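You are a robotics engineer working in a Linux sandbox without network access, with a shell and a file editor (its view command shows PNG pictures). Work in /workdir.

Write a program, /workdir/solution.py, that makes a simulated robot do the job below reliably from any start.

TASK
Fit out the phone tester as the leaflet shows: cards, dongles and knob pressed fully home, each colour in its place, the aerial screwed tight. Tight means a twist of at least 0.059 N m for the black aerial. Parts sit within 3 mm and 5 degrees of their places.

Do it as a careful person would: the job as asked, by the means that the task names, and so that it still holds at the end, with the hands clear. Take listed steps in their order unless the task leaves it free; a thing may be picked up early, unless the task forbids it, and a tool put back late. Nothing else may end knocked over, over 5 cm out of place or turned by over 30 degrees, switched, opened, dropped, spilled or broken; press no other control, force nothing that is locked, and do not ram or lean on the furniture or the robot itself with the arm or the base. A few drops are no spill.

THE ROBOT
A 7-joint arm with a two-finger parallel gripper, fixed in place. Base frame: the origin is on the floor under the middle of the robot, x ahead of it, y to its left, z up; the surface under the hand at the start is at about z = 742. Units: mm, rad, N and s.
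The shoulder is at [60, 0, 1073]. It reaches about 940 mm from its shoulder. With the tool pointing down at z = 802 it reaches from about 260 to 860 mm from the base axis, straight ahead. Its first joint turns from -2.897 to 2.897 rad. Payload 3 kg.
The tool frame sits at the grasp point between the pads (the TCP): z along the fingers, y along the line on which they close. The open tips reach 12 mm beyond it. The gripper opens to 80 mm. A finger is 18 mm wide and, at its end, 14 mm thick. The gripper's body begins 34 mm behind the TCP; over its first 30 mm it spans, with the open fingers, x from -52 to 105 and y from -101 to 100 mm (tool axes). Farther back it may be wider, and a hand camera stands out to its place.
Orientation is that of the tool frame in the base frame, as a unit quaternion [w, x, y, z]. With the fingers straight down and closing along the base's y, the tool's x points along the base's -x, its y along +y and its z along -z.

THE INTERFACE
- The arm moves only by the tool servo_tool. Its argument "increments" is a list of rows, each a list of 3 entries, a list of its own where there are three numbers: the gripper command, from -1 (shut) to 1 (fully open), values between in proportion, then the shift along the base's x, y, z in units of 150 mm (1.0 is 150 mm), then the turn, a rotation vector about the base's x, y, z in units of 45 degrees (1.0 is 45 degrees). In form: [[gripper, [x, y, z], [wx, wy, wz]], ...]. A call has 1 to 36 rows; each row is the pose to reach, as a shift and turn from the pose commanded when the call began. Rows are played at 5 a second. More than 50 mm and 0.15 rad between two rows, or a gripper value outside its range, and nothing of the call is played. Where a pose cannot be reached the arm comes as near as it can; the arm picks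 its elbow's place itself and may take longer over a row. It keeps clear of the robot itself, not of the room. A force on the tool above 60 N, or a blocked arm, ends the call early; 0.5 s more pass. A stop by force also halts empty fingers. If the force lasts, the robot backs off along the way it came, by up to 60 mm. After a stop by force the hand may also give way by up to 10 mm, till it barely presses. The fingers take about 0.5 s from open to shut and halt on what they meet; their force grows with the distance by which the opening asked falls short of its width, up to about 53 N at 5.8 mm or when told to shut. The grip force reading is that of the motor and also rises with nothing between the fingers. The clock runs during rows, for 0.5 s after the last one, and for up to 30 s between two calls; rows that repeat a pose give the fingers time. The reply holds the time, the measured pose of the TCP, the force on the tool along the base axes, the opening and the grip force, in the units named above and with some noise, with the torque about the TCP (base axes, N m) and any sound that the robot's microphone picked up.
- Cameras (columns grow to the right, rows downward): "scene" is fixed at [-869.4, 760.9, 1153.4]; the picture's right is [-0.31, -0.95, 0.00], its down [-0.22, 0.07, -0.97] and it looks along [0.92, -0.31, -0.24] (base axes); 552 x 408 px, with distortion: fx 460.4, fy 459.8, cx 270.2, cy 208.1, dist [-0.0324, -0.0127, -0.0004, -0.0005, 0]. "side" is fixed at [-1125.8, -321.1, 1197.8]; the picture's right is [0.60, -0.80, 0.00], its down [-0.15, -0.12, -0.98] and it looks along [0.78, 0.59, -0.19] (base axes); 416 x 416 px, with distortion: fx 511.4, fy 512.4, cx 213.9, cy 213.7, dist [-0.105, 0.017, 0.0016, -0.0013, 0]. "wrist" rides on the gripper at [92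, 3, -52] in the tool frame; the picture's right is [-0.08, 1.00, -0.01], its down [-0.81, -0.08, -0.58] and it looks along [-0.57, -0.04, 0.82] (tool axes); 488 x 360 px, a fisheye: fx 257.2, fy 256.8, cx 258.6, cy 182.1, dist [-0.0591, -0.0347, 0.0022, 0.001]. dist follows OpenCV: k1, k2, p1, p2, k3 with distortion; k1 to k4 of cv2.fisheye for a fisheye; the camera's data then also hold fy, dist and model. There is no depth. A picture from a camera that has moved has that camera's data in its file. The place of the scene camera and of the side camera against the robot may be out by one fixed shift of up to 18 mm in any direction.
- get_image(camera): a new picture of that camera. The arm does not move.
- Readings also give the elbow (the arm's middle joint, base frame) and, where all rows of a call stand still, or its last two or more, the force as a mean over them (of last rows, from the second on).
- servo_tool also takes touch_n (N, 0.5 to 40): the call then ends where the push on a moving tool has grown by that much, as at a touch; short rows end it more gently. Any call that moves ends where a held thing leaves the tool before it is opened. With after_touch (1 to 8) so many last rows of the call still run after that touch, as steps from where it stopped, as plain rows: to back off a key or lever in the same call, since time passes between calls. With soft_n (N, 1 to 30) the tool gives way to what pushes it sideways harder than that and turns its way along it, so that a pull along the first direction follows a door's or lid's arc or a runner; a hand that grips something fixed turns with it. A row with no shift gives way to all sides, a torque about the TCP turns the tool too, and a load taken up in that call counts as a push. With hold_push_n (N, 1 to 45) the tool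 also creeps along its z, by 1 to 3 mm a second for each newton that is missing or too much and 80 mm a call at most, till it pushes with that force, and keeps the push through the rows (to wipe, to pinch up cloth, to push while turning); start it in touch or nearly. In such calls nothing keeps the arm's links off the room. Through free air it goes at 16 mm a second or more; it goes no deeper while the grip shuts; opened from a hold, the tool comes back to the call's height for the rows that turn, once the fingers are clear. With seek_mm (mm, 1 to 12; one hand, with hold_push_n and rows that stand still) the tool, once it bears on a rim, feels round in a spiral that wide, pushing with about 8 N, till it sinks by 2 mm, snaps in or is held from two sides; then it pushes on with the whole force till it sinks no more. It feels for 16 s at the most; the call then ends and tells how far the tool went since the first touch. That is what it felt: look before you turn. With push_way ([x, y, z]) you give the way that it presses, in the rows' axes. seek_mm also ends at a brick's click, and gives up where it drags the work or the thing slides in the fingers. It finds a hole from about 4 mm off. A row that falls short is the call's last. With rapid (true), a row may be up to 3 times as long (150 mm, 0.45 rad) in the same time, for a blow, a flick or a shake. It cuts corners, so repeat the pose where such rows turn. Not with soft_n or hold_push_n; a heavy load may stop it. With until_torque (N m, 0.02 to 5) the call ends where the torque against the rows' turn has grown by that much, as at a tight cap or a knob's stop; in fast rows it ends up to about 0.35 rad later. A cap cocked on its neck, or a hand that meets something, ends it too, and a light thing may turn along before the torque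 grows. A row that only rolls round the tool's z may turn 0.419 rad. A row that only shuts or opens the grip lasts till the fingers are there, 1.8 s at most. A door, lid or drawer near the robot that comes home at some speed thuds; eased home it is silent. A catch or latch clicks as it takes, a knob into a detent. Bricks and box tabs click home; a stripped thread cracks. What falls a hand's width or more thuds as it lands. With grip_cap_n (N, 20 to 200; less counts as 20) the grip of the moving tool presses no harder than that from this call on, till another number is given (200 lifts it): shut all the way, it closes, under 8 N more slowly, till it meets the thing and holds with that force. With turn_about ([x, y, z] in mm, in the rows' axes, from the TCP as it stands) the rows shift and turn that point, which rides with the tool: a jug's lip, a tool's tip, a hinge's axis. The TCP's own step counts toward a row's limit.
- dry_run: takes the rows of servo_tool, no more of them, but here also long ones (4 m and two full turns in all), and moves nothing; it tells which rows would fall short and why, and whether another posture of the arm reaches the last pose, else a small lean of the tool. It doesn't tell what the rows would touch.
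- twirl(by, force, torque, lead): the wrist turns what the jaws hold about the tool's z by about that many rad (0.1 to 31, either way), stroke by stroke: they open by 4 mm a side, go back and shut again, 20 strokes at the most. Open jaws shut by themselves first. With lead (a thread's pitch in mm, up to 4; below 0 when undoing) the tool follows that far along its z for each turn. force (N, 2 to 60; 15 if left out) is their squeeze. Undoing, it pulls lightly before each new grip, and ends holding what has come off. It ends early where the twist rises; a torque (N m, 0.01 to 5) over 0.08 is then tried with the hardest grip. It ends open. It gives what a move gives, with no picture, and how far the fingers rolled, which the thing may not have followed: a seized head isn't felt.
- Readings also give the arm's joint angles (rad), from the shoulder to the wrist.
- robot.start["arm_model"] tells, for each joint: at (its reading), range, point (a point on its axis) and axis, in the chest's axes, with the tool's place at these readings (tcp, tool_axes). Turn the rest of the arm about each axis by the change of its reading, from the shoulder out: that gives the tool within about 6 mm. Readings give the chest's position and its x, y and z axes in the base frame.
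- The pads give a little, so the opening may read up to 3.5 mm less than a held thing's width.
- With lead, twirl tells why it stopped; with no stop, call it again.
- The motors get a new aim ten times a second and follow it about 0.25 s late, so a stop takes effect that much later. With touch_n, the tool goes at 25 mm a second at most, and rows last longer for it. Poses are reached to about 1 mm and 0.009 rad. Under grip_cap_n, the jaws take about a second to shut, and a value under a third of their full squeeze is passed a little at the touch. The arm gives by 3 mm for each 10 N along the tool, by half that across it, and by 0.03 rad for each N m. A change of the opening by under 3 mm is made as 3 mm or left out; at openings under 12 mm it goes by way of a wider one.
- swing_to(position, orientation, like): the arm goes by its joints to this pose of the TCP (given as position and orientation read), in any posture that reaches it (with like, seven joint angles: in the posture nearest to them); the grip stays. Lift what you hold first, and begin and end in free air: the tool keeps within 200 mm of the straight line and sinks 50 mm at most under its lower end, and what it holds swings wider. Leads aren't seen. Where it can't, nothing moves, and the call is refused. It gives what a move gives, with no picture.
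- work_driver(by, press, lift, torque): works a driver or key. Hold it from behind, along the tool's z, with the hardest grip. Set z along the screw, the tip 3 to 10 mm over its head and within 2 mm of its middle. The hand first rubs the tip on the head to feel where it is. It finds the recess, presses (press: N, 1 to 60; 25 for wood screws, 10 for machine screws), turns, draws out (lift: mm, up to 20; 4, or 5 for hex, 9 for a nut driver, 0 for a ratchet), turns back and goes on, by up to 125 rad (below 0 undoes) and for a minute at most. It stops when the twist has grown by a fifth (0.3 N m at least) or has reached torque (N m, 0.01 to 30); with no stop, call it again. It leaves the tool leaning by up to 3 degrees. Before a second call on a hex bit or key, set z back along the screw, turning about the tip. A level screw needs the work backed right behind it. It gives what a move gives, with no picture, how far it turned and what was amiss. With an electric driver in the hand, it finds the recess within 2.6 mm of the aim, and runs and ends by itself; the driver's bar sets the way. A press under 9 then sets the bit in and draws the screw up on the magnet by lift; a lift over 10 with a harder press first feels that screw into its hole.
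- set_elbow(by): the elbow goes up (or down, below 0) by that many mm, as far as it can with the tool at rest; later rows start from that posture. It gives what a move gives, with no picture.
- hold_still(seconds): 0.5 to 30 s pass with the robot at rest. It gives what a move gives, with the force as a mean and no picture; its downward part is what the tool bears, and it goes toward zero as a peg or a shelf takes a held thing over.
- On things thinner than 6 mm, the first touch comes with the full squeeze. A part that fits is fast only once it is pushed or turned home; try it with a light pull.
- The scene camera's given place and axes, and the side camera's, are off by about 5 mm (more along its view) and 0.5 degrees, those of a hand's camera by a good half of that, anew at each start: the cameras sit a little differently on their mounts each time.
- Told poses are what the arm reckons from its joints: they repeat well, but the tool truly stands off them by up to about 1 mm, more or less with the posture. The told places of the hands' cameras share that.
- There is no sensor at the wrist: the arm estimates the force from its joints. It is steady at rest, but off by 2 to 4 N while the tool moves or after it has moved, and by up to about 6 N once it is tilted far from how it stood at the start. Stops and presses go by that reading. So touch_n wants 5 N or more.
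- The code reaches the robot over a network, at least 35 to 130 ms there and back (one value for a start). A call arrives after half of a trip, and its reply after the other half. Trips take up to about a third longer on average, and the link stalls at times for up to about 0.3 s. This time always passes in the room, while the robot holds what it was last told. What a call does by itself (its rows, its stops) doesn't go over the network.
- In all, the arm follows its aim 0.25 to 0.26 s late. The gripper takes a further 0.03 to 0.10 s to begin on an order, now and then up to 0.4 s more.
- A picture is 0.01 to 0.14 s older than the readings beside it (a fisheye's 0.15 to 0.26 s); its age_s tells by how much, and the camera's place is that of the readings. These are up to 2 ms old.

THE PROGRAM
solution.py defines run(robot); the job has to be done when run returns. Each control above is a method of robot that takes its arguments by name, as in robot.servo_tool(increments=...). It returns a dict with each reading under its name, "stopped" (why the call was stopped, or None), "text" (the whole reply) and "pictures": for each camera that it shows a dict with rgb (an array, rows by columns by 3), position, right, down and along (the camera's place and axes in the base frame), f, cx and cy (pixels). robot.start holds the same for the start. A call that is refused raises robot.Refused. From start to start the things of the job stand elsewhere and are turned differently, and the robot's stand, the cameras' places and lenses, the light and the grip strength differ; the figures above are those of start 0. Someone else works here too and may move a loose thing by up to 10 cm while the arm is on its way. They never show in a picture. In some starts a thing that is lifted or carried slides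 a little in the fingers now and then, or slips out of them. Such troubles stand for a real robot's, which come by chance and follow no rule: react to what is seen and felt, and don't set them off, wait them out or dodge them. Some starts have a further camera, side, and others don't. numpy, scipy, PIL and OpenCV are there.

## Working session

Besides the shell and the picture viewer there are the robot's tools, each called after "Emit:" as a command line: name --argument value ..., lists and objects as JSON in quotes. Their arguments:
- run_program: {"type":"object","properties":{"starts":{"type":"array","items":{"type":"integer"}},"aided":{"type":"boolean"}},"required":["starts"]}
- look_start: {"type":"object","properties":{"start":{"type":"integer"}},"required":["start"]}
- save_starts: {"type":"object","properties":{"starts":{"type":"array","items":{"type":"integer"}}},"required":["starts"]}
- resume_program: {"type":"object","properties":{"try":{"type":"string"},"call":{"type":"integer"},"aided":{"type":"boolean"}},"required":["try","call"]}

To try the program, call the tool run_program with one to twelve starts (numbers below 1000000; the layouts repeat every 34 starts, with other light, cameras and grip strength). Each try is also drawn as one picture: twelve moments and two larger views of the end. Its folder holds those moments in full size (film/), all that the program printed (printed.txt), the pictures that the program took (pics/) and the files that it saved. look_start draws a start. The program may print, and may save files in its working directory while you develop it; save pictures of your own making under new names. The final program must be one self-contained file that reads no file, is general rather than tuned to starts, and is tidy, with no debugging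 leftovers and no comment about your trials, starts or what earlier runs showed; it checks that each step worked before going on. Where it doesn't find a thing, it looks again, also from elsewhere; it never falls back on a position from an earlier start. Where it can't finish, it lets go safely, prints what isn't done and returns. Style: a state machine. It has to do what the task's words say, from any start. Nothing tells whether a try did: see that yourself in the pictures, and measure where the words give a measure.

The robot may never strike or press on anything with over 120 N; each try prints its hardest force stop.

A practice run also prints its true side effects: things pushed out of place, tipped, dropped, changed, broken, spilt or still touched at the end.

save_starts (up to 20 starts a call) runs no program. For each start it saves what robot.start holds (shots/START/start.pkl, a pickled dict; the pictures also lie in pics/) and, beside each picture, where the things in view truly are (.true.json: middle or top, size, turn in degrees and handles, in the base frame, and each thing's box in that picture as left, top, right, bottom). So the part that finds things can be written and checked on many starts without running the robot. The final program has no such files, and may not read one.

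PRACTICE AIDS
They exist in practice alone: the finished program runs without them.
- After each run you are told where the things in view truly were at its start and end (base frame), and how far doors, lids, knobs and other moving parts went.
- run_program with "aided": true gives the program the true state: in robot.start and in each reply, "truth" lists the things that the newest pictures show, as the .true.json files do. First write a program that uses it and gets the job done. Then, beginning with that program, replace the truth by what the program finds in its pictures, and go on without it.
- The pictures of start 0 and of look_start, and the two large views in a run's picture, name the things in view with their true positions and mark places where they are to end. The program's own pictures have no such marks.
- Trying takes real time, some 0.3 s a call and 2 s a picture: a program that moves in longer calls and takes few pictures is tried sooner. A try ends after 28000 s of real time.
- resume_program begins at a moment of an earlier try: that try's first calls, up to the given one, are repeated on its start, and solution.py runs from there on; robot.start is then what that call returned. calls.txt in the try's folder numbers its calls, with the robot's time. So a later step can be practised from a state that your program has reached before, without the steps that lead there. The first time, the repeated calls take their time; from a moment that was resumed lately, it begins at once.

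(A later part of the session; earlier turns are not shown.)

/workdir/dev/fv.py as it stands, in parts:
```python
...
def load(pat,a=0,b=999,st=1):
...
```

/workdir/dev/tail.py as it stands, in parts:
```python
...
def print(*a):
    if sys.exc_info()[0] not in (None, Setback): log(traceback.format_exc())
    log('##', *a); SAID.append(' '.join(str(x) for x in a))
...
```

```bash
cd /workdir && grep -n "orange dongle" runs/035_start43/log.txt | cut -c1-220 | head -60; cat dev/t74.py; cat dev/t75.py
```

```text
288:#> plan orange dongle pitch 0 w 9  home cpu 5
289:324 PICK orange dongle servo  t 628.7 [ -3.7 -34.3 104.4]  F [-1.6 -0.4 -0.6] w 39.2 q7 -0.50/-0.47 el 13  
290:326 PICK orange dongle servo  t 632.5 [180.5 -89.6  85.7]  F [-1.2  0.4 -1.3] w 39.2 q7 -2.22/-2.30 el -25  
291:327 PICK orange dongle get_i
292:328 PICK orange dongle servo  t 633.8 [180.5 -89.6  85.7]  F [-1.4  0.3 -1.8] w 20.8 q7 -2.21/-2.30 el -25  
293:329 PICK orange dongle servo touch_n t 636.3 [180.5 -89.5  49.6]  F [0.3 0.6 1.6] w 20.8 q7 -2.20/-2.30 el -25  
294:330 PICK orange dongle servo  t 637.5 [180.5 -89.5  49.5]  F [0.3 0.7 1.6] w 8.8 q7 -2.20/-2.30 el -25  
295:331 PICK orange dongle servo  t 639.2 [179.9 -89.1  85. ] foot[147.5 -55.   14.6] F [-0.2 -0.4 -0.6] w 8.8 q7 -2.20/-2.30 el -26  
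296:333 CARRY orange dongle servo  t 643.0 [ 32.3 -34.1  99.6] foot[ 0.3  0.6 29.2] F [0.5 0.1 0.9] w 8.8 q7 -0.57/-0.52 el 15  
297:334 CARRY orange dongle get_i
298:335 INSERT orange dongle servo touch_n t 644.7 [ 32.1 -34.6  87.8] foot[-0.2  0.  17.4] F [ 0.1 -2.7 -0.1] w 8.8 q7 -0.57/-0.51 el 13  
299:336 INSERT orange dongle servo touch_n t 647.6 [ 32.5 -34.1  75.9] foot[0.2 0.5 5.5] F [ 0.6  2.  -0.5] w 8.8 q7 -0.57/-0.51 el 13 stopped in row 12: the force on the tool changed by as much as was asked 
300:337 INSERT orange dongle servo touch_n t 648.7 [ 32.6 -34.1  75.9] foot[0.2 0.5 5.5] F [-0.5  0.2  3.5] w 8.8 q7 -0.57/-0.51 el 14  
301:338 INSERT orange dongle servo touch_n t 649.9 [ 32.7 -34.   75.8] foot[0.3 0.5 5.4] F [-1.3 -1.4  7. ] w 8.8 q7 -0.57/-0.52 el 14  
302:339 INSERT orange dongle servo touch_n t 651.0 [ 32.6 -34.1  75.6] foot[0.3 0.5 5.2] F [-0.1 -0.6  8.6] w 8.8 q7 -0.57/-0.51 el 14  
303:340 INSERT orange dongle servo touch_n t 652.2 [ 32.9 -33.8  75. ] foot[0.5 0.6 4.6] F [-3.1 -5.2 11.8] w 8.8 q7 -0.57/-0.51 el 13  
304:341 INSERT orange dongle servo touch_n t 653.4 [ 32.8 -33.9  74.8] foot[0.5 0.7 4.4] F [-1.4 -4.  14.5] w 8.8 q7 -0.57/-0.51 el 14  
305:342 INSERT orange dongle servo touch_n t 654.5 [ 32.9 -33.8  72.2] foot[0.6 0.8 1.8] F [-0.9 -4.2 14.8] w 8.8 q7 -0.57/-0.51 el 13  
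306:343 INSERT orange dongle servo touch_n t 655.7 [ 32.7 -33.8  69.2] foot[ 0.5  0.9 -1.2] F [ 0.9 -2.8 12.8] w 8.8 q7 -0.56/-0.51 el 13  {'heard': 'snap'}
307:344 INSERT orange dongle servo  t 657.0 [ 32.8 -33.8  69.2] foot[ 0.5  0.9 -1.2] F [ 0.4  3.  -0.8] w 8.8 q7 -0.57/-0.52 el 13  
308:345 INSERT orange dongle servo  t 658.2 [ 33.  -35.   69.3]  F [ 0.4  1.2 -0.5] w 20.8 q7 -0.57/-0.52 el 13  
309:346 INSERT orange dongle servo  t 659.7 [ 32.7 -34.3 104.6]  F [-0.8  0.7 -0.4] w 20.8 q7 -0.56/-0.52 el 12  
from util import *
out=[]
for R in runs(sys.argv[1]):
    tr={}
    for V in R.V: tr.update(V.truth)
    for k,n,home,pose,st,_ in R.d['parts']:
        if st=='FITTED' and n in tr:
            H=Pose(**home); t=tr[n]; K=R.K[k]
            out.append((R.name,n,k,t.get('tilt'),(np.array(t['centre'])-H.world(K.top/2*UP))@H.axes,wrap(2*(t['yaw']*DEG-R.tester.yaw))/2/DEG,t.get('foot_top_z')))
pickle.dump(out,open('/tmp/ends.pkl','wb'))
for k in ('card','dongle','knob','aerial'):
    o=[x for x in out if x[2]==k]; print(k,len(o),'tilt',sorted(Counter(x[3] for x in o).items(),key=str))
    d=np.array([x[4] for x in o]); print('  mean',d.mean(0),'sd',d.std(0),'max',abs(d-np.median(d,0)).max(0))
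    if k in('card','dongle'):
        print('  yaw',max(abs(x[5]) for x in o))
        for x in o:
            rel=x[4][2]-min(y[4][2] for y in o if y[0]==x[0])
            if rel>1.5 or x[3]>=3: print('   ',x[:2],x[3],round(rel,1))
import pickle,re,numpy as np,sys
O=pickle.load(open('/tmp/ends.pkl','rb')); rows=[]
for run,n,k,tilt,d,yaw,_ in O:
    if k!=sys.argv[1]: continue
    L=[l for l in open(f'/workdir/runs/{run}/log.txt') if f' INSERT {n} ' in l and 'foot' in l]
    ft=lambda l:np.array(re.search(r'foot\[([^\]]*)',l)[1].split(),float)
    F=lambda l:np.array(re.search(r' F \[([^\]]*)',l)[1].split(),float)
    sn=[i for i,l in enumerate(L) if 'snap' in l]
    if not sn: print(run,n,'nosnap'); continue
    i=sn[-1]; first=[l for l in L if 'changed by as much' in l]; sk=[l for l in L if 'seek' in l]
    rows.append((tilt,run,n,ft(first[-1]) if first else None,ft(sk[-1]) if sk else None,ft(L[i]),F(L[i-1])[2],'inseek' if 'seek' in L[i] else '',re.search(r' w (\S+)',L[i])[1]))
rows.sort(key=lambda r:-r[0])
for r in rows[:int(sys.argv[2])]: print(*r)
for t in range(5):
    a=np.array([abs(r[5]) for r in rows if r[0]==t])
    if len(a): print(t,len(a),a.mean(0).round(2),'seeked',np.mean([r[4] is not None for r in rows if r[0]==t]).round(2),'inseek',np.mean([r[7]!='' for r in rows if r[0]==t]).round(2))
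```

```bash
cd /workdir/dev && cat > t80.py <<'E'
import pickle,sys
d=pickle.load(open('/workdir/runs/035_start43/rec.pkl','rb'))
for r in d['rec']:
    for t in r['truth'] or []:
        if 'orange' in t['name']:
            print(r['n'],r['state'],r['part'],{k:v for k,v in t.items() if k not in('box','name')})
E
python3 t80.py | cut -c1-250
```

```text
1 LOCATE None {'centre': [527.0, 564.0, 776.0], 'size': [9.0, 18.0, 50.0], 'yaw': 92.0, 'tilt': 0, 'foot_top_z': [751.0, 801.0]}
4 LOCATE None {'centre': [527.0, 564.0, 776.0], 'size': [9.0, 18.0, 50.0], 'yaw': 92.0, 'tilt': 0, 'foot_top_z': [751.0, 801.0]}
7 SURVEY None {'centre': [527.0, 564.0, 776.0], 'size': [9.0, 18.0, 50.0], 'yaw': 92.0, 'tilt': 0, 'foot_top_z': [751.0, 801.0]}
10 SURVEY None {'centre': [527.0, 564.0, 776.0], 'size': [9.0, 18.0, 50.0], 'yaw': 92.0, 'tilt': 0, 'foot_top_z': [751.0, 801.0]}
13 SURVEY None {'centre': [527.0, 564.0, 776.0], 'size': [9.0, 18.0, 50.0], 'yaw': 92.0, 'tilt': 0, 'foot_top_z': [751.0, 801.0]}
16 SURVEY None {'centre': [527.0, 564.0, 776.0], 'size': [9.0, 18.0, 50.0], 'yaw': 92.0, 'tilt': 0, 'foot_top_z': [751.0, 801.0]}
19 SURVEY None {'centre': [527.0, 564.0, 776.0], 'size': [9.0, 18.0, 50.0], 'yaw': 92.0, 'tilt': 0, 'foot_top_z': [751.0, 801.0]}
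22 SURVEY None {'centre': [527.0, 564.0, 776.0], 'size': [9.0, 18.0, 50.0], 'yaw': 92.0, 'tilt': 0, 'foot_top_z': [751.0, 801.0]}
25 SURVEY None {'centre': [527.0, 564.0, 776.0], 'size': [9.0, 18.0, 50.0], 'yaw': 92.0, 'tilt': 0, 'foot_top_z': [751.0, 801.0]}
28 INVENTORY None {'centre': [527.0, 564.0, 776.0], 'size': [9.0, 18.0, 50.0], 'yaw': 92.0, 'tilt': 0, 'foot_top_z': [751.0, 801.0]}
33 PICK blue card {'centre': [527.0, 564.0, 776.0], 'size': [9.0, 18.0, 50.0], 'yaw': 92.0, 'tilt': 0, 'foot_top_z': [751.0, 801.0]}
42 CARRY blue card {'centre': [527.0, 564.0, 776.0], 'size': [9.0, 18.0, 50.0], 'yaw': 92.0, 'tilt': 0, 'foot_top_z': [751.0, 801.0]}
56 PICK black card {'centre': [527.0, 564.0, 776.0], 'size': [9.0, 18.0, 50.0], 'yaw': 92.0, 'tilt': 0, 'foot_top_z': [751.0, 801.0]}
70 FIND black card {'centre': [527.0, 564.0, 776.0], 'size': [9.0, 18.0, 50.0], 'yaw': 92.0, 'tilt': 0, 'foot_top_z': [751.0, 801.0]}
73 FIND black card {'centre': [527.0, 564.0, 776.0], 'size': [9.0, 18.0, 50.0], 'yaw': 92.0, 'tilt': 0, 'foot_top_z': [751.0, 801.0]}
76 FIND black card {'centre': [527.0, 564.0, 776.0], 'size': [9.0, 18.0, 50.0], 'yaw': 92.0, 'tilt': 0, 'foot_top_z': [751.0, 801.0]}
79 FIND black card {'centre': [527.0, 564.0, 776.0], 'size': [9.0, 18.0, 50.0], 'yaw': 92.0, 'tilt': 0, 'foot_top_z': [751.0, 801.0]}
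82 FIND black card {'centre': [527.0, 564.0, 776.0], 'size': [9.0, 18.0, 50.0], 'yaw': 92.0, 'tilt': 0, 'foot_top_z': [751.0, 801.0]}
85 FIND black card {'centre': [527.0, 564.0, 776.0], 'size': [9.0, 18.0, 50.0], 'yaw': 92.0, 'tilt': 0, 'foot_top_z': [751.0, 801.0]}
98 FIND black card {'centre': [527.0, 564.0, 776.0], 'size': [9.0, 18.0, 50.0], 'yaw': 92.0, 'tilt': 0, 'foot_top_z': [751.0, 801.0]}
101 FIND black card {'centre': [527.0, 564.0, 776.0], 'size': [9.0, 18.0, 50.0], 'yaw': 92.0, 'tilt': 0, 'foot_top_z': [751.0, 801.0]}
104 FIND black card {'centre': [527.0, 564.0, 776.0], 'size': [9.0, 18.0, 50.0], 'yaw': 92.0, 'tilt': 0, 'foot_top_z': [751.0, 801.0]}
107 FIND black card {'centre': [527.0, 564.0, 776.0], 'size': [9.0, 18.0, 50.0], 'yaw': 92.0, 'tilt': 0, 'foot_top_z': [751.0, 801.0]}
110 FIND black card {'centre': [527.0, 564.0, 776.0], 'size': [9.0, 18.0, 50.0], 'yaw': 92.0, 'tilt': 0, 'foot_top_z': [751.0, 801.0]}
113 FIND black card {'centre': [527.0, 564.0, 776.0], 'size': [9.0, 18.0, 50.0], 'yaw': 92.0, 'tilt': 0, 'foot_top_z': [751.0, 801.0]}
126 FIND black card {'centre': [527.0, 564.0, 776.0], 'size': [9.0, 18.0, 50.0], 'yaw': 92.0, 'tilt': 0, 'foot_top_z': [751.0, 801.0]}
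129 FIND black card {'centre': [527.0, 564.0, 776.0], 'size': [9.0, 18.0, 50.0], 'yaw': 92.0, 'tilt': 0, 'foot_top_z': [751.0, 801.0]}
132 FIND black card {'centre': [527.0, 564.0, 776.0], 'size': [9.0, 18.0, 50.0], 'yaw': 92.0, 'tilt': 0, 'foot_top_z': [751.0, 801.0]}
135 FIND black card {'centre': [527.0, 564.0, 776.0], 'size': [9.0, 18.0, 50.0], 'yaw': 92.0, 'tilt': 0, 'foot_top_z': [751.0, 801.0]}
138 FIND black card {'centre': [527.0, 564.0, 776.0], 'size': [9.0, 18.0, 50.0], 'yaw': 92.0, 'tilt': 0, 'foot_top_z': [751.0, 801.0]}
141 FIND black card {'centre': [527.0, 564.0, 776.0], 'size': [9.0, 18.0, 50.0], 'yaw': 92.0, 'tilt': 0, 'foot_top_z': [751.0, 801.0]}
145 PICK black card {'centre': [527.0, 564.0, 776.0], 'size': [9.0, 18.0, 50.0], 'yaw': 92.0, 'tilt': 0, 'foot_top_z': [751.0, 801.0]}
163 FIND black card {'centre': [527.0, 564.0, 776.0], 'size': [9.0, 18.0, 50.0], 'yaw': 92.0, 'tilt': 0, 'foot_top_z': [751.0, 801.0]}
166 FIND black card {'centre': [527.0, 564.0, 776.0], 'size': [9.0, 18.0, 50.0], 'yaw': 92.0, 'tilt': 0, 'foot_top_z': [751.0, 801.0]}
169 FIND black card {'centre': [527.0, 564.0, 776.0], 'size': [9.0, 18.0, 50.0], 'yaw': 92.0, 'tilt': 0, 'foot_top_z': [751.0, 801.0]}
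172 FIND black card {'centre': [527.0, 564.0, 776.0], 'size': [9.0, 18.0, 50.0], 'yaw': 92.0, 'tilt': 0, 'foot_top_z': [751.0, 801.0]}
175 FIND black card {'centre': [527.0, 564.0, 776.0], 'size': [9.0, 18.0, 50.0], 'yaw': 92.0, 'tilt': 0, 'foot_top_z': [751.0, 801.0]}
178 FIND black card {'centre': [527.0, 564.0, 776.0], 'size': [9.0, 18.0, 50.0], 'yaw': 92.0, 'tilt': 0, 'foot_top_z': [751.0, 801.0]}
183 PICK black card {'centre': [527.0, 564.0, 776.0], 'size': [9.0, 18.0, 50.0], 'yaw': 92.0, 'tilt': 0, 'foot_top_z': [751.0, 801.0]}
194 CARRY black card {'centre': [527.0, 564.0, 776.0], 'size': [9.0, 18.0, 50.0], 'yaw': 92.0, 'tilt': 0, 'foot_top_z': [751.0, 801.0]}
204 PICK red card {'centre': [527.0, 564.0, 776.0], 'size': [9.0, 18.0, 50.0], 'yaw': 92.0, 'tilt': 0, 'foot_top_z': [751.0, 801.0]}
213 CARRY red card {'centre': [527.0, 564.0, 776.0], 'size': [9.0, 18.0, 50.0], 'yaw': 92.0, 'tilt': 0, 'foot_top_z': [751.0, 801.0]}
226 PICK green card {'centre': [527.0, 564.0, 776.0], 'size': [9.0, 18.0, 50.0], 'yaw': 92.0, 'tilt': 0, 'foot_top_z': [751.0, 801.0]}
235 CARRY green card {'centre': [527.0, 564.0, 776.0], 'size': [9.0, 18.0, 50.0], 'yaw': 92.0, 'tilt': 0, 'foot_top_z': [751.0, 801.0]}
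250 PICK yellow dongle {'centre': [527.0, 564.0, 776.0], 'size': [9.0, 18.0, 50.0], 'yaw': 92.0, 'tilt': 0, 'foot_top_z': [751.0, 801.0]}
259 CARRY yellow dongle {'centre': [527.0, 564.0, 776.0], 'size': [9.0, 18.0, 50.0], 'yaw': 92.0, 'tilt': 0, 'foot_top_z': [751.0, 801.0]}
276 PICK purple dongle {'centre': [527.0, 564.0, 776.0], 'size': [9.0, 18.0, 50.0], 'yaw': 92.0, 'tilt': 0, 'foot_top_z': [751.0, 801.0]}
285 CARRY purple dongle {'centre': [527.0, 564.0, 776.0], 'size': [9.0, 18.0, 50.0], 'yaw': 92.0, 'tilt': 0, 'foot_top_z': [751.0, 801.0]}
300 PICK white dongle {'centre': [527.0, 564.0, 776.0], 'size': [9.0, 18.0, 50.0], 'yaw': 92.0, 'tilt': 0, 'foot_top_z': [751.0, 801.0]}
309 CARRY white dongle {'centre': [527.0, 564.0, 776.0], 'size': [9.0, 18.0, 50.0], 'yaw': 92.0, 'tilt': 0, 'foot_top_z': [751.0, 801.0]}
327 PICK orange dongle {'centre': [527.0, 564.0, 776.0], 'size': [9.0, 18.0, 50.0], 'yaw': 92.0, 'tilt': 0, 'foot_top_z': [751.0, 801.0]}
334 CARRY orange dongle {'centre': [377.0, 614.0, 826.0], 'size': [9.0, 18.0, 50.0], 'yaw': 3.0, 'tilt': 0, 'foot_top_z': [801.0, 851.0]}
350 PICK knob {'centre': [378.0, 614.0, 796.0], 'size': [9.0, 18.0, 50.0], 'yaw': 2.0, 'tilt': 0, 'foot_top_z': [771.0, 821.0]}
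359 CARRY knob {'centre': [378.0, 614.0, 796.0], 'size': [9.0, 18.0, 50.0], 'yaw': 2.0, 'tilt': 0, 'foot_top_z': [771.0, 821.0]}
384 PICK aerial {'centre': [378.0, 614.0, 796.0], 'size': [9.0, 18.0, 50.0], 'yaw': 2.0, 'tilt': 0, 'foot_top_z': [771.0, 821.0]}
398 FIND aerial {'centre': [378.0, 614.0, 796.0], 'size': [9.0, 18.0, 50.0], 'yaw': 2.0, 'tilt': 0, 'foot_top_z': [771.0, 821.0]}
401 FIND aerial {'centre': [378.0, 614.0, 796.0], 'size': [9.0, 18.0, 50.0], 'yaw': 2.0, 'tilt': 0, 'foot_top_z': [771.0, 821.0]}
404 FIND aerial {'centre': [378.0, 614.0, 796.0], 'size': [9.0, 18.0, 50.0], 'yaw': 2.0, 'tilt': 0, 'foot_top_z': [771.0, 821.0]}
407 FIND aerial {'centre': [378.0, 614.0, 796.0], 'size': [9.0, 18.0, 50.0], 'yaw': 2.0, 'tilt': 0, 'foot_top_z': [771.0, 821.0]}
410 FIND aerial {'centre': [378.0, 614.0, 796.0], 'size': [9.0, 18.0, 50.0], 'yaw': 2.0, 'tilt': 0, 'foot_top_z': [771.0, 821.0]}
413 FIND aerial {'centre': [378.0, 614.0, 796.0], 'size': [9.0, 18.0, 50.0], 'yaw': 2.0, 'tilt': 0, 'foot_top_z': [771.0, 821.0]}
423 FIND aerial {'centre': [378.0, 614.0, 796.0], 'size': [9.0, 18.0, 50.0], 'yaw': 2.0, 'tilt': 0, 'foot_top_z': [771.0, 821.0]}
426 FIND aerial {'centre': [378.0, 614.0, 796.0], 'size': [9.0, 18.0, 50.0], 'yaw': 2.0, 'tilt': 0, 'foot_top_z': [771.0, 821.0]}
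429 FIND aerial {'centre': [378.0, 614.0, 796.0], 'size': [9.0, 18.0, 50.0], 'yaw': 2.0, 'tilt': 0, 'foot_top_z': [771.0, 821.0]}
432 FIND aerial {'centre': [378.0, 614.0, 796.0], 'size': [9.0, 18.0, 50.0], 'yaw': 2.0, 'tilt': 0, 'foot_top_z': [771.0, 821.0]}
435 FIND aerial {'centre': [378.0, 614.0, 796.0], 'size': [9.0, 18.0, 50.0], 'yaw': 2.0, 'tilt': 0, 'foot_top_z': [771.0, 821.0]}
438 FIND aerial {'centre': [378.0, 614.0, 796.0], 'size': [9.0, 18.0, 50.0], 'yaw': 2.0, 'tilt': 0, 'foot_top_z': [771.0, 821.0]}
448 FIND aerial {'centre': [378.0, 614.0, 796.0], 'size': [9.0, 18.0, 50.0], 'yaw': 2.0, 'tilt': 0, 'foot_top_z': [771.0, 821.0]}
451 FIND aerial {'centre': [378.0, 614.0, 796.0], 'size': [9.0, 18.0, 50.0], 'yaw': 2.0, 'tilt': 0, 'foot_top_z': [771.0, 821.0]}
454 FIND aerial {'centre': [378.0, 614.0, 796.0], 'size': [9.0, 18.0, 50.0], 'yaw': 2.0, 'tilt': 0, 'foot_top_z': [771.0, 821.0]}
457 FIND aerial {'centre': [378.0, 614.0, 796.0], 'size': [9.0, 18.0, 50.0], 'yaw': 2.0, 'tilt': 0, 'foot_top_z': [771.0, 821.0]}
460 FIND aerial {'centre': [378.0, 614.0, 796.0], 'size': [9.0, 18.0, 50.0], 'yaw': 2.0, 'tilt': 0, 'foot_top_z': [771.0, 821.0]}
463 FIND aerial {'centre': [378.0, 614.0, 796.0], 'size': [9.0, 18.0, 50.0], 'yaw': 2.0, 'tilt': 0, 'foot_top_z': [771.0, 821.0]}
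473 FIND aerial {'centre': [376.0, 612.0, 797.0], 'size': [9.0, 18.0, 50.0], 'yaw': 2.0, 'tilt': 5, 'foot_top_z': [771.0, 823.0]}
476 FIND aerial {'centre': [376.0, 612.0, 797.0], 'size': [9.0, 18.0, 50.0], 'yaw': 2.0, 'tilt': 5, 'foot_top_z': [771.0, 823.0]}
479 FIND aerial {'centre': [376.0, 612.0, 797.0], 'size': [9.0, 18.0, 50.0], 'yaw': 2.0, 'tilt': 5, 'foot_top_z': [771.0, 823.0]}
482 FIND aerial {'centre': [376.0, 612.0, 797.0], 'size': [9.0, 18.0, 50.0], 'yaw': 2.0, 'tilt': 5, 'foot_top_z': [771.0, 823.0]}
485 FIND aerial {'centre': [376.0, 612.0, 797.0], 'size': [9.0, 18.0, 50.0], 'yaw': 2.0, 'tilt': 5, 'foot_top_z': [771.0, 823.0]}
488 FIND aerial {'centre': [376.0, 612.0, 797.0], 'size': [9.0, 18.0, 50.0], 'yaw': 2.0, 'tilt': 5, 'foot_top_z': [771.0, 823.0]}
492 PICK aerial {'centre': [376.0, 612.0, 797.0], 'size': [9.0, 18.0, 50.0], 'yaw': 2.0, 'tilt': 5, 'foot_top_z': [771.0, 823.0]}
506 FIND aerial {'centre': [376.0, 612.0, 797.0], 'size': [9.0, 18.0, 50.0], 'yaw': 2.0, 'tilt': 5, 'foot_top_z': [771.0, 823.0]}
509 FIND aerial {'centre': [376.0, 612.0, 797.0], 'size': [9.0, 18.0, 50.0], 'yaw': 2.0, 'tilt': 5, 'foot_top_z': [771.0, 823.0]}
512 FIND aerial {'centre': [376.0, 612.0, 797.0], 'size': [9.0, 18.0, 50.0], 'yaw': 2.0, 'tilt': 5, 'foot_top_z': [771.0, 823.0]}
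515 FIND aerial {'centre': [376.0, 612.0, 797.0], 'size': [9.0, 18.0, 50.0], 'yaw': 2.0, 'tilt': 5, 'foot_top_z': [771.0, 823.0]}
518 FIND aerial {'centre': [376.0, 612.0, 797.0], 'size': [9.0, 18.0, 50.0], 'yaw': 2.0, 'tilt': 5, 'foot_top_z': [771.0, 823.0]}
521 FIND aerial {'centre': [376.0, 612.0, 797.0], 'size': [9.0, 18.0, 50.0], 'yaw': 2.0, 'tilt': 5, 'foot_top_z': [771.0, 823.0]}
533 FIND aerial {'centre': [376.0, 612.0, 797.0], 'size': [9.0, 18.0, 50.0], 'yaw': 2.0, 'tilt': 5, 'foot_top_z': [771.0, 823.0]}
536 FIND aerial {'centre': [376.0, 612.0, 797.0], 'size': [9.0, 18.0, 50.0], 'yaw': 2.0, 'tilt': 5, 'foot_top_z': [771.0, 823.0]}
539 FIND aerial {'centre': [376.0, 612.0, 797.0], 'size': [9.0, 18.0, 50.0], 'yaw': 2.0, 'tilt': 5, 'foot_top_z': [771.0, 823.0]}
542 FIND aerial {'centre': [376.0, 612.0, 797.0], 'size': [9.0, 18.0, 50.0], 'yaw': 2.0, 'tilt': 5, 'foot_top_z': [771.0, 823.0]}
545 FIND aerial {'centre': [376.0, 612.0, 797.0], 'size': [9.0, 18.0, 50.0], 'yaw': 2.0, 'tilt': 5, 'foot_top_z': [771.0, 823.0]}
548 FIND aerial {'centre': [376.0, 612.0, 797.0], 'size': [9.0, 18.0, 50.0], 'yaw': 2.0, 'tilt': 5, 'foot_top_z': [771.0, 823.0]}
560 FIND aerial {'centre': [376.0, 612.0, 797.0], 'size': [9.0, 18.0, 50.0], 'yaw': 2.0, 'tilt': 5, 'foot_top_z': [771.0, 823.0]}
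563 FIND aerial {'centre': [376.0, 612.0, 797.0], 'size': [9.0, 18.0, 50.0], 'yaw': 2.0, 'tilt': 5, 'foot_top_z': [771.0, 823.0]}
566 FIND aerial {'centre': [376.0, 612.0, 797.0], 'size': [9.0, 18.0, 50.0], 'yaw': 2.0, 'tilt': 5, 'foot_top_z': [771.0, 823.0]}
569 FIND aerial {'centre': [376.0, 612.0, 797.0], 'size': [9.0, 18.0, 50.0], 'yaw': 2.0, 'tilt': 5, 'foot_top_z': [771.0, 823.0]}
572 FIND aerial {'centre': [376.0, 612.0, 797.0], 'size': [9.0, 18.0, 50.0], 'yaw': 2.0, 'tilt': 5, 'foot_top_z': [771.0, 823.0]}
575 FIND aerial {'centre': [376.0, 612.0, 797.0], 'size': [9.0, 18.0, 50.0], 'yaw': 2.0, 'tilt': 5, 'foot_top_z': [771.0, 823.0]}
579 PICK aerial {'centre': [376.0, 612.0, 797.0], 'size': [9.0, 18.0, 50.0], 'yaw': 2.0, 'tilt': 5, 'foot_top_z': [771.0, 823.0]}
588 CARRY aerial {'centre': [376.0, 612.0, 797.0], 'size': [9.0, 18.0, 50.0], 'yaw': 2.0, 'tilt': 5, 'foot_top_z': [771.0, 823.0]}
598 SCREW aerial {'centre': [376.0, 612.0, 797.0], 'size': [9.0, 18.0, 50.0], 'yaw': 2.0, 'tilt': 5, 'foot_top_z': [771.0, 823.0]}
613 CHECK aerial {'centre': [376.0, 612.0, 797.0], 'size': [9.0, 18.0, 50.0], 'yaw': 2.0, 'tilt': 5, 'foot_top_z': [771.0, 823.0]}
616 CHECK aerial {'centre': [376.0, 612.0, 797.0], 'size': [9.0, 18.0, 50.0], 'yaw': 2.0, 'tilt': 5, 'foot_top_z': [771.0, 823.0]}
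619 CHECK aerial {'centre': [376.0, 612.0, 797.0], 'size': [9.0, 18.0, 50.0], 'yaw': 2.0, 'tilt': 5, 'foot_top_z': [771.0, 823.0]}
```

```bash
cd /workdir && awk '/^463 /,/^473 /' runs/035_start43/log.txt | cut -c1-240; grep "#>\|##" runs/035_start43/log.txt | tail -20 | cut -c1-200; cat runs/035_start43/printed.txt | head; ls runs/035_start43
```

```text
463 FIND aerial get_i
#> found aerial [65.6 -9.9 32. ] tilt 92 true (array([-0. ,  0.3,  0.4]), 93) [1.36]
#> push30 aerial [15. 26.  0.]
464 SWEEP aerial servo  t 933.2 [ 43.9 -28.5 139.5]  F [-1.5 -1.1 -1.8] w 0.0 q7 0.74/0.90 el 45  
466 SWEEP aerial servo  t 936.0 [ 52.6 -18.4  83.1]  F [-0.1  0.1  0.2] w 0.0 q7 1.03/1.46 el 25  
467 SWEEP aerial servo touch_n t 938.6 [ 53.5 -18.4  48.2]  F [-1.7 -0.4 -1.5] w 0.0 q7 0.99/1.46 el 23  
468 SWEEP aerial servo touch_n t 940.9 [67.7  8.  48.4]  F [-0.1  0.7 -1.5] w 0.0 q7 1.06/1.46 el 19  
469 SWEEP aerial servo  t 942.7 [66.   4.5 83.1]  F [-0.5  1.  -0.2] w 0.0 q7 1.08/1.45 el 20  
470 FIND aerial servo  t 944.0 [67.5  6.5 87.3]  F [1.3 3.9 2.8] w 79.2 q7 1.09/1.45 el 19  
472 FIND aerial servo  t 946.8 [ 24.9  19.3 186.1]  F [-0.8  0.2 -1.3] w 80.0 q7 0.83/0.96 el 41  
473 FIND aerial get_i
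#> plan knob pitch 15 w 22  home cpu 4
#> plan aerial pitch 0 w 9  home cpu 9
## HARNESS DROP 9 12
## CARRY aerial: it slipped out of the fingers
#> found aerial [58.4 -8.7 32.1] tilt 92 true (array([-0.3, -0.8,  0.5]), 91) [1.33]
#> push20 aerial [ -0. -20.   0.]
#> found aerial [ 60.4 -10.9  32. ] tilt 92 true (array([-1.2,  0.1,  0.4]), 93) [1.42]
#> push20 aerial [14.1 14.1  0. ]
#> found aerial [65.6 -9.9 32. ] tilt 92 true (array([-0. ,  0.3,  0.4]), 93) [1.36]
#> push30 aerial [15. 26.  0.]
#> found aerial [67.5 -9.  31.9] tilt 92 true (array([-0.2,  0.3,  0.3]), 93) [1.45]
#> plan aerial pitch -78 w 25 shallow (array([-19.4, -85.5,   6.9]), 92) cpu 3
## PICK aerial: it slipped out of the fingers
#> found aerial [139.4  12.6   6.4] tilt 92 true (array([-0.7,  0.8,  0.6]), 92) [1.65]
#> push160 aerial [  -0. -160.    0.]
#> found aerial [150.7 -39.7   6.3] tilt 92 true (array([-0.2,  0.6,  0.5]), 92) [1.35]
#> push110 aerial [  -0. -110.    0.]
#> found aerial [ 147.1 -144.3    6.3] tilt 92 true (array([-0.9,  0.3,  0.5]), 92) [1.51]
#> plan aerial pitch -70 w 9 shallow home cpu 1
## The tester is fitted out.
3 setbacks;  ['The tester is fitted out.']
calls.txt
film
film.png
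log.txt
pics
printed.txt
rec.pkl
solution.py
```

```bash
cd /workdir/dev && cat > t80.py <<'E'
import pickle,sys
d=pickle.load(open(f'/workdir/runs/{sys.argv[1]}/rec.pkl','rb')); last=None
for r in d['rec']:
    for t in r['truth'] or []:
        if sys.argv[2] in t['name']:
            now=(t['centre'],t['yaw'],t['tilt'])
            if now!=last: print(r['n'],r['state'],r['part'],*now)
            last=now
E
python3 t80.py 035_start38 'white dongle'; python3 t80.py 035_start51 'green card'; cd ..; grep -h "white dongle" runs/035_start38/log.txt | grep -v FIND | tail -28 | cut -c1-200;  grep -h "green card" runs/035_start51/log.txt | grep -v FIND | tail -24 | cut -c1-200
```

```text
1 LOCATE None [538.0, 264.0, 768.0] 36.0 0
185 FIND white dongle [430.0, 390.0, 742.0] -55.0 90
222 FIND white dongle [386.0, 424.0, 742.0] -24.0 90
255 CARRY white dongle [473.0, 444.0, 817.0] -54.0 1
271 PICK purple dongle [472.0, 444.0, 789.0] -53.0 4
#> plan white dongle pitch 40 w 18 shallow home cpu 0
239 PICK white dongle servo  t 396.1 [ -59.8 -123.9  110.7]  F [ 1.2  0.5 -0.6] w 48.0 q7 1.48/1.75 el 65  
241 PICK white dongle servo  t 402.8 [ -56.3 -124.2   51. ]  F [ 1.3  0.4 -1.5] w 48.0 q7 -0.65/-1.55 el 74  
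242 PICK white dongle set_e by t 403.8 [ -56.4 -124.5   50.9]  F [ 0.9  0.4 -2.2] w 48.0 q7 -0.60/-1.55 el 48  {'out of reach, approached as far as the arm can': 'row 1'}
243 PICK white dongle get_i
244 PICK white dongle servo  t 405.1 [ -56.5 -124.5   50.9]  F [ 0.8  0.4 -2.1] w 30.0 q7 -0.60/-1.54 el 48  
245 PICK white dongle servo touch_n t 407.4 [ -56.1 -124.2   19.2]  F [ 0.2  0.5 -1.9] w 30.0 q7 -0.56/-1.55 el 52  
246 PICK white dongle servo  t 408.6 [ -56.2 -124.2   19.2]  F [-0.1  0.4 -2.2] w 30.0 q7 -0.56/-1.54 el 52  
247 PICK white dongle servo  t 409.7 [ -56.7 -125.6   20.1]  F [ 0.8  0.3 -2.5] w 30.0 q7 -0.56/-1.55 el 52  
248 PICK white dongle servo touch_n t 411.9 [ -56.3 -124.4   15.2]  F [-0.2 -0.3 -1.4] w 30.0 q7 -0.54/-1.54 el 52 stopped in row 8: the force on the tool changed by as much as was asked 
249 PICK white dongle servo  t 413.1 [ -56.3 -124.4   15.2]  F [ 0.   0.  -1.7] w 16.7 q7 -0.54/-1.54 el 53  
250 PICK white dongle servo touch_n t 415.6 [ -56.2 -124.4   30.3]  F [ 0.   0.6 -2.1] w 16.7 q7 -0.56/-1.54 el 50  
251 PICK white dongle servo  t 417.0 [ -56.1 -124.4   50. ] foot[-14.1 -70.6  12.5] F [-0.8 -0.7 -1.6] w 16.7 q7 -0.60/-1.54 el 46  
253 CARRY white dongle servo  t 420.8 [  6.6 -33.1  99.8] foot[-0.5  0.6 29.8] F [1.2 0.8 0.2] w 16.7 q7 -1.81/-1.54 el -154  
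254 CARRY white dongle set_e by t 422.5 [  6.4 -33.6  99.3] foot[-0.7  0.1 29.3] F [1.6 1.  0. ] w 16.7 q7 -2.25/-1.54 el -25  {'out of reach, approached as far as the arm can': 'row 1'}
255 CARRY white dongle get_i
256 INSERT white dongle servo touch_n t 424.2 [  7.3 -33.9  87.2] foot[ 0.2 -0.4 17.2] F [1.5 0.9 0.7] w 16.7 q7 -2.26/-1.55 el -26  
257 INSERT white dongle servo  t 425.3 [  6.7 -33.1  87.6] foot[ 0.1  0.3 17.5] F [ 1.7  0.9 -0.1] w 16.7 q7 -2.25/-1.55 el -25  
258 INSERT white dongle servo  t 426.5 [  6.7 -33.2  86.5] foot[ 0.1  0.1 16.4] F [ 1.8  1.1 -0.2] w 16.7 q7 -2.25/-1.55 el -26  
259 INSERT white dongle servo touch_n t 428.8 [  6.5 -33.7  76.7] foot[-0.6 -0.2  6.7] F [ 2.3  0.1 -0.8] w 16.7 q7 -2.27/-1.55 el -28 stopped in row 9: the force on the tool changed by as much as was
260 INSERT white dongle servo touch_n t 429.9 [  6.5 -33.6  75.8] foot[-0.7 -0.1  5.9] F [ 2.1 -0.7  2.5] w 16.7 q7 -2.27/-1.55 el -28  
261 INSERT white dongle servo touch_n t 431.1 [  6.5 -33.7  74.8] foot[-0.7 -0.1  4.9] F [0.9 0.9 4.4] w 16.7 q7 -2.28/-1.55 el -28  
262 INSERT white dongle servo touch_n t 432.2 [  6.6 -33.4  73.8] foot[-0.7  0.1  3.9] F [ 1.4 -1.3  7.1] w 16.7 q7 -2.28/-1.55 el -29  
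263 INSERT white dongle servo touch_n t 433.4 [  6.6 -33.5  71.4] foot[-0.7  0.1  1.5] F [0.2 1.1 5.7] w 16.7 q7 -2.29/-1.55 el -29  
264 INSERT white dongle servo touch_n t 434.5 [  6.6 -33.8  70.3] foot[-0.6 -0.2  0.4] F [0.3 1.4 6. ] w 16.7 q7 -2.29/-1.55 el -29  {'heard': 'snap'}
265 INSERT white dongle servo  t 435.6 [  6.4 -33.7  70.3] foot[-0.7 -0.2  0.3] F [ 1.   1.6 -0.5] w 16.7 q7 -2.28/-1.55 el -29  
266 INSERT white dongle servo  t 436.8 [  6.5 -33.8  70.3]  F [ 1.4  1.1 -0.8] w 29.7 q7 -2.28/-1.55 el -29  
267 INSERT white dongle servo  t 438.4 [  7.  -34.2 105.8]  F [0.9 0.8 0.3] w 29.7 q7 -2.23/-1.55 el -26  
174 INSERT green card servo  t 302.6 [-83.2  29.1  88.6] foot[ 0.2  0.3 15.6] F [-1.8 -2.5 -1.3] w 36.5 q7 -0.79/-1.54 el 55  
175 INSERT green card servo  t 303.8 [-83.   28.6  88.8] foot[ 0.1  0.3 15.8] F [-1.9 -2.5 -0.9] w 36.5 q7 -0.78/-1.53 el 55  
176 INSERT green card servo touch_n t 306.1 [-83.5  29.2  81.6] foot[-0.3  1.   8.6] F [-1.4 -2.7  0.9] w 36.5 q7 -0.77/-1.53 el 55 stopped in row 9: the force on the tool changed by as much as was as
177 INSERT green card servo touch_n t 307.3 [-83.6  28.9  81.4] foot[-0.3  0.8  8.4] F [-0.8 -1.3  3.5] w 36.5 q7 -0.76/-1.53 el 54  
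178 INSERT green card servo touch_n t 308.4 [-83.4  29.1  81. ] foot[-0.1  0.8  8. ] F [-1.1 -4.3  8.2] w 36.5 q7 -0.76/-1.53 el 55  
179 INSERT green card servo touch_n t 309.6 [-83.4  28.8  80.7] foot[-0.1  0.5  7.7] F [-2.4 -4.5 12. ] w 36.5 q7 -0.76/-1.53 el 55  
180 INSERT green card servo touch_n t 310.8 [-83.6  28.6  80.3] foot[-0.1  0.4  7.4] F [-2.3 -4.5 15.6] w 36.5 q7 -0.76/-1.52 el 55  
181 INSERT green card servo  t 312.1 [-83.4  28.6  80.4] foot[-0.1  0.5  7.4] F [-0.1 -0.   2. ] w 36.5 q7 -0.76/-1.53 el 55  
182 INSERT green card servo hold_push_n,seek_mm,push_way t 321.9 [-84.1  25.1  80.8] foot[-1.1 -1.4  7.8] F [-1.5 -1.6  6.7] w 36.5 q7 -0.70/-1.48 el 53 stopped in row 3: it sank and bears again, or i
183 INSERT green card servo touch_n t 323.1 [-84.2  25.1  80.8] foot[-1.1 -1.4  7.8] F [-1.9 -2.5  5.2] w 36.5 q7 -0.70/-1.48 el 53  
184 INSERT green card servo touch_n t 324.2 [-84.2  25.2  80.5] foot[-1.  -1.3  7.5] F [-2.1 -3.2  9.1] w 36.5 q7 -0.70/-1.48 el 52  
185 INSERT green card servo touch_n t 325.4 [-84.3  25.4  79.8] foot[-1.  -1.1  6.8] F [-2.6 -4.3 13.8] w 36.5 q7 -0.70/-1.48 el 52  
186 INSERT green card servo touch_n t 326.5 [-84.2  25.4  79.4] foot[-0.9 -0.9  6.5] F [-3.2 -3.9 16.7] w 36.5 q7 -0.70/-1.48 el 52  
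187 INSERT green card servo touch_n t 327.7 [-84.4  25.3  79.5] foot[-0.9 -1.1  6.6] F [-2.7 -4.9 21. ] w 36.5 q7 -0.69/-1.48 el 53  
188 INSERT green card servo touch_n t 328.8 [-84.5  25.4  78.6] foot[-1.  -0.9  5.7] F [-3.6 -5.4 24.9] w 36.5 q7 -0.69/-1.48 el 53  
189 INSERT green card servo touch_n t 330.0 [-84.6  25.5  78.3] foot[-0.9 -0.8  5.5] F [-3.7 -6.1 27.7] w 36.5 q7 -0.69/-1.48 el 53  
190 INSERT green card servo touch_n t 331.1 [-84.8  25.6  77.6] foot[-1.1 -0.5  4.8] F [-2.7 -5.1 32.3] w 36.7 q7 -0.68/-1.48 el 54  
191 INSERT green card servo touch_n t 332.3 [-85.4  25.8  74.6] foot[-1.8 -0.3  1.7] F [-3.3 -4.  28.4] w 36.5 q7 -0.68/-1.48 el 53  
192 INSERT green card servo touch_n t 333.4 [-85.4  25.9  74.5] foot[-1.7 -0.3  1.7] F [-4.2 -4.8 31.4] w 36.5 q7 -0.69/-1.48 el 53  
193 INSERT green card servo touch_n t 334.6 [-85.6  26.2  74.2] foot[-1.8  0.   1.4] F [-1.9 -3.4 34.3] w 36.5 q7 -0.68/-1.47 el 53  
194 INSERT green card servo touch_n t 335.7 [-86.2  27.1  73.1] foot[-2.4  1.   0.3] F [-3.2 -2.2 37.1] w 36.5 q7 -0.68/-1.47 el 53  {'heard': 'snap'}
195 INSERT green card servo  t 337.5 [-85.3  27.3  73.5] foot[-2.3  0.9  0.5] F [-1.8 -3.1  1.5] w 36.5 q7 -0.69/-1.48 el 52  
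196 INSERT green card servo  t 338.6 [-85.6  26.6  72.5]  F [-2.  -2.4 -0.5] w 49.6 q7 -0.69/-1.48 el 52  
197 INSERT green card servo  t 340.2 [-86.   24.9 107.6]  F [-1.3 -3.2 -1.9] w 49.6 q7 -0.73/-1.48 el 48  
```

```bash
cd /workdir && cat dev/ed.py && cat src/30_vision.py
```

```text
def edit(p,*pairs):
    import glob
    p=glob.glob('/workdir/src/'+p+'*')[0] if p.isdigit() else p
    s=open(p).read()
    for a,b in pairs:
        if isinstance(a,tuple): i=s.index(a[0]); j=s.index(a[1],i) if a[1] else len(s); s=s[:i]+b+s[j:]
        else: assert a in s,a; s=s.replace(a,b)
    open(p,'w').write(s)
# ---------------------------------------------------------------------------------------------
# Pictures, and the fitting of outlines to them
# ---------------------------------------------------------------------------------------------

def tool_pose(reading):
    w, x, y, z = reading["orientation"]
    return Pose(np.array(reading["position"], float), Rotation.from_quat([x, y, z, w]).as_matrix())


def told_camera(picture):
    axes = np.array([picture["right"], picture["down"], picture["along"]], float).T
    return Pose(np.array(picture["position"], float), Rotation.from_matrix(axes).as_matrix())


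def blurred(image, sigma):
    return cv2.GaussianBlur(image, (0, 0), sigma)


def sample(image, pixels):
    """The image's values at a list or a table of (column, row) places."""
    table = np.ascontiguousarray(pixels if pixels.ndim == 3 else pixels[None], np.float32)
    values = cv2.remap(image, table, None, cv2.INTER_LINEAR) if table.size else table
    return values.reshape(pixels.shape[:-1] + image.shape[2:])


class Mount:
    """How far the wrist camera sits off its told place, as a step for Pose.nudged."""

    def __init__(self):
        self.error = np.zeros(7)


class View:
    """A picture of the wrist camera, with the hand as it stood."""

    def __init__(self, picture, tool, opening, mount):
        self.rgb = np.asarray(picture["rgb"], np.float32)
        self.told, self.tool, self.mount = told_camera(picture), tool, mount
        self.focal = np.array([picture["f"], picture.get("fy", picture["f"])])
        self.centre = np.array([picture["cx"], picture["cy"]])
        self.lens = np.append(np.asarray(picture["dist"], float)[3::-1], 1.0)
        self.hand = Body(tool, fingers(round(opening)) + PALM)
        lit = cv2.findNonZero((blurred(self.rgb.max(axis=2), 1.5) > 30).astype(np.uint8))
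        field = np.zeros(self.rgb.shape[:2], np.float32)
        if lit is not None:
            cv2.fillConvexPoly(field, cv2.convexHull(lit), 1.0)
        self.field = cv2.erode(field, np.ones((9, 9)), borderValue=0)

    @property
    def camera(self):
        return self.told.nudged(self.mount.error)

    @property
    def eye(self):
        return self.camera.origin

    def sorted_against(self, grey):
        """The view balanced on this grey, with the channels of each pixel in falling order."""
        view = copy.copy(self)
        view.rgb = -np.sort(blurred(self.rgb, 0.5) * np.float32(-grey.mean() / grey))
        return view

    def project(self, points):
        points = self.camera.local(points)
        angle = np.arctan2(length(points[..., :2]), points[..., 2])
        radius = angle * np.polyval(self.lens, np.minimum(angle, 1.2) ** 2)
        return self.centre + self.focal * unit(points[..., :2]) * radius[..., None]

    def rays(self):
        """The direction in which each pixel looks."""
        offsets = (np.dstack(np.indices(self.field.shape)[::-1]) - self.centre) / self.focal
        angles = np.linspace(0, 1.2, 200)
        angle = np.interp(length(offsets), angles * np.polyval(self.lens, angles ** 2), angles)
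        return np.dstack([unit(offsets) * np.sin(angle)[..., None], np.cos(angle)]) @ self.camera.axes.T

    def sees(self, points, screens=()):
        seen = sample(self.field, self.project(points)) > 0.5
        for body in (self.hand, *screens):
            seen[seen] = ~body.hides(self.eye, points[seen])
        return seen

    def colours(self, points):
        return sample(self.rgb, self.project(points))


def edge_strength(step, tone):
    """How well colour steps from outside to inside agree with the tones that are expected."""
    return np.where(tone.any(axis=-1), (step * tone).sum(axis=-1), length(step) / 1.5)


class Trace:
    """The visible part of an outline in one view, and the picture's edges next to it."""
    FAINT = 6.0

    def __init__(self, view, pose, outline, screens=()):
        edges = outline(pose.local(view.eye))
        self.view, self.edges = view, edges.only(view.sees(pose.world(edges.points), screens))
        self.pixels = self.project(pose)
        along = unit(self.project(pose, 0.2 * self.edges.along) - self.pixels)
        outward = self.project(pose, 0.2 * self.edges.outward) - self.pixels
        normals = along[:, ::-1] * (-1, 1)
        self.normals = normals * np.sign((normals * outward).sum(axis=1))[:, None]
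        self.targets, self.found = self.pixels, np.zeros(len(self.pixels), bool)

    def project(self, pose, offset=0.0):
        return self.view.project(pose.world(self.edges.points + offset))

    def scores(self, pose, steps, blur):
        """How much edge the outline lies on after each of these steps."""
        thin = slice(None, None, len(self.pixels) // 120 + 1)
        slopes = np.array([self.project(pose.nudged(1e-3 * way)) - self.project(pose)
                           for way in np.eye(7)])[:, thin] / 1e-3
        pixels = self.project(pose)[thin] + np.tensordot(steps, slopes, 1)
        image, across = blurred(self.view.rgb, blur), (blur + 0.3) * self.normals[thin]
        step = sample(image, pixels - across) - sample(image, pixels + across)
        strength = edge_strength(step, self.edges.tone[thin])
        return (strength / (np.abs(strength) + 25) * sample(self.view.field, pixels)).sum(axis=1)

    def snap(self, reach):
        """Finds the best edge within reach (px) of each point."""
        offsets = np.arange(-reach - 1, reach + 1.01, 0.25)
        lines = self.pixels[:, None] + offsets[:, None] * self.normals[:, None]
        along = (self.normals[:, ::-1] * (-1, 1))[:, None]
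        profile = sum(sample(self.view.rgb, lines + k * along) for k in (-1, 0, 1)) / 3
        strength = edge_strength(profile[:, :-6] - profile[:, 6:], self.edges.tone[:, None])
        before, here, after = strength[:, :-2], strength[:, 1:-1], strength[:, 2:]
        offsets = offsets[4:-4]
        peaks = np.where((here >= before) & (here > after) & (here > self.FAINT), here, 0)
        best = np.arange(len(peaks)), (peaks / (1 + (2 * offsets / reach) ** 2)).argmax(axis=1)
        bend = np.minimum(before[best] - 2 * here[best] + after[best], -1e-6)
        offset = offsets[best[1]] + np.clip(0.125 * (before[best] - after[best]) / bend, -0.2, 0.2)
        self.targets, self.found = self.pixels + offset[:, None] * self.normals, peaks[best] > 0
        return self

    def misses(self, pose):
        return ((self.project(pose) - self.targets) * self.normals).sum(axis=1)[self.found]


def doubt(x=0.0, y=0.0, z=0.0, roll=0.0, pitch=0.0, yaw=0.0, size=0.0):
    """How far a pose may be out, in its own axes; angles in degrees."""
    return np.array([x, y, z, roll * DEG, pitch * DEG, yaw * DEG, size])


def robust_step(misses, spread, tolerance):
    """The step that makes misses(step) small, given the spread that is expected of it."""
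    ways = np.diag(spread)[spread > 0]
    amounts = np.zeros(len(ways))
    for _ in range(5):
        now = misses(amounts @ ways)
        slopes = np.array([misses(amounts @ ways + 0.01 * way) - now for way in ways]) / 0.01
        weighted = slopes * 2 / (1 + (now / tolerance) ** 2)
        amounts -= np.linalg.solve(weighted @ slopes.T + np.eye(len(ways)), weighted @ now + amounts)
    return amounts @ ways


@dataclass(frozen=True, eq=False)
class Fit:
    pose: Pose
    visible: int     # points of the outline,
    support: float   # and the share of them that lie on edges of the pictures
    traces: list

    def sure(self, what, least_support=0.7):
        if self.support < least_support:
            raise Setback(f"{what} was not found")
        return self.pose


def traces_of(views, pose, outline, screens):
    traces = (Trace(view, pose, outline, screens) for view in views)
    return [trace for trace in traces if len(trace.pixels)]


def search(views, guess, outline, spread, screens=()):
    """The step from the guess at which the outline lies best, by a search that narrows."""
    traces = traces_of(views, guess, outline, screens)
    draws, best = np.random.default_rng(0), np.zeros((1, 7))
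    for width, blur in ((2.2, 2.0), (0.7, 1.5), (0.3, 1.0), (0.12, 0.7)):
        tries = best[draws.integers(len(best), size=2500)] + draws.uniform(-width, width, (2500, 7))
        tries = np.vstack([best, tries]) * (spread > 0)
        score = sum(trace.scores(guess, tries * spread, blur) for trace in traces)
        best = tries[np.argsort(0.2 * length(tries) ** 2 - score)[:25]]
    return best[0] * spread


def fit(views, guess, outline, spread, screens=(), wide=False):
    """Fits an outline to the views. wide: the guess may be out by more than a few pixels."""
    pose = guess.nudged(search(views, guess, outline, spread, screens)) if wide else guess
    start = pose
    for reach in (3.5, 2.5, 1.5):
        traces = [trace.snap(reach) for trace in traces_of(views, pose, outline, screens)]
        if traces:
            pose = start.nudged(robust_step(
                lambda step: np.concatenate([t.misses(start.nudged(step)) for t in traces]),
                spread, reach / 4))
    hits = sum((np.abs(trace.misses(pose)) < 1).sum() for trace in traces)
    visible = sum(len(trace.pixels) for trace in traces)
    return Fit(pose, visible, hits / max(visible, 15), traces)


def refit(views, guess, outline, frame, spread, screens=()):
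    """A wide fit whose spread is given in another frame than the thing's own."""
    inner = guess.within(frame)
    found = fit(views, frame, lambda eye: outline(inner.local(eye)).placed(inner), spread, screens,
                wide=True)
    return replace(found, pose=found.pose.carrying(inner))


def best_fit(fits):
    return max(fits, key=lambda found: found.support)


def calibrate(traces, tester, mount):
    """Corrects the camera's mount from traces of the tester, and gives the tester's pose."""
    def misses(step):
        mount.error = step[7:]
        return np.concatenate([trace.misses(tester.nudged(step[:7])) for trace in traces])

    spread = np.concatenate([doubt(20, 20, 20, yaw=5, size=0.1), doubt(1, 1, 1, 0.12, 0.12, 0.12)])
    step = robust_step(misses, spread, 0.7)
    mount.error = step[7:]
    return tester.nudged(step[:7])


class Chart:
    """A grid of points on a plane, on which views can be laid out true to scale."""

    def __init__(self, pose, half_width, half_depth, cell):
        xs, ys = (np.arange(-half, half + cell / 2, cell) for half in (half_width, half_depth))
        self.pose, self.cell = pose, cell
        self.points = pose.world(np.stack([*np.meshgrid(xs, ys), np.zeros((len(ys), len(xs)))], -1))

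    def stencil(self, patches, yaw, size):
        """Draws (corners, value) patches about their origin; gives the drawing and its extent."""
        turn = size * rotation(yaw * UP)[:2, :2] / self.cell
        outlines = [np.array(corners) @ turn.T for corners, _ in patches]
        half = np.ceil(np.abs(np.vstack(outlines)).max(axis=0)).astype(int) + 1
        drawing, extent = np.zeros((2, *(2 * half[::-1] + 1)), np.float32)
        for corners, (_, value) in zip(outlines, patches):
            corners = [np.round(16 * (corners + half)).astype(np.int32)]
            cv2.fillPoly(drawing, corners, float(value), shift=4)
            cv2.fillPoly(extent, corners, 1.0, shift=4)
        return drawing, extent

    def likeness(self, image, seen, patches, yaw=0.0, size=1.0):
        """The correlation of the seen image with the patches, placed at each point."""
        def summed(values, weights):
            return cv2.filter2D(values, -1, weights, borderType=cv2.BORDER_CONSTANT)

        drawing, extent = self.stencil(patches, yaw, size)
        seen = seen.astype(np.float32)
        image = image.astype(np.float32) * seen
        count = np.maximum(summed(seen, extent), 1)
        mean, drawn = summed(image, extent) / count, summed(seen, drawing) / count
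        variance = np.maximum(summed(image ** 2, extent) / count - mean ** 2, 0) + 50
        drawn_variance = np.maximum(summed(seen, drawing ** 2) / count - drawn ** 2, 0) + 0.01
        match = (summed(image, drawing) / count - mean * drawn) / np.sqrt(variance * drawn_variance)
        return match * np.minimum(1.25 * count / extent.sum(), 1)

    def peak(self, scores, yaw=0.0, size=1.0):
        """The best score and the level pose that it stands for."""
        cell = np.unravel_index(scores.argmax(), scores.shape)
        return scores[cell], Pose.level(self.points[cell], self.pose.yaw + yaw, self.pose.scale * size)

    def peaks(self, scores, count, apart):
        """The cells and poses of the best few scores that stand so far apart."""
        for _ in range(count):
            cell = np.unravel_index(scores.argmax(), scores.shape)
            scores = np.where(length(self.points - self.points[cell]) < apart, -np.inf, scores)
            yield cell, replace(self.pose, origin=self.points[cell])


def best_of(scored):
    return max(scored, key=lambda entry: entry[0])
```

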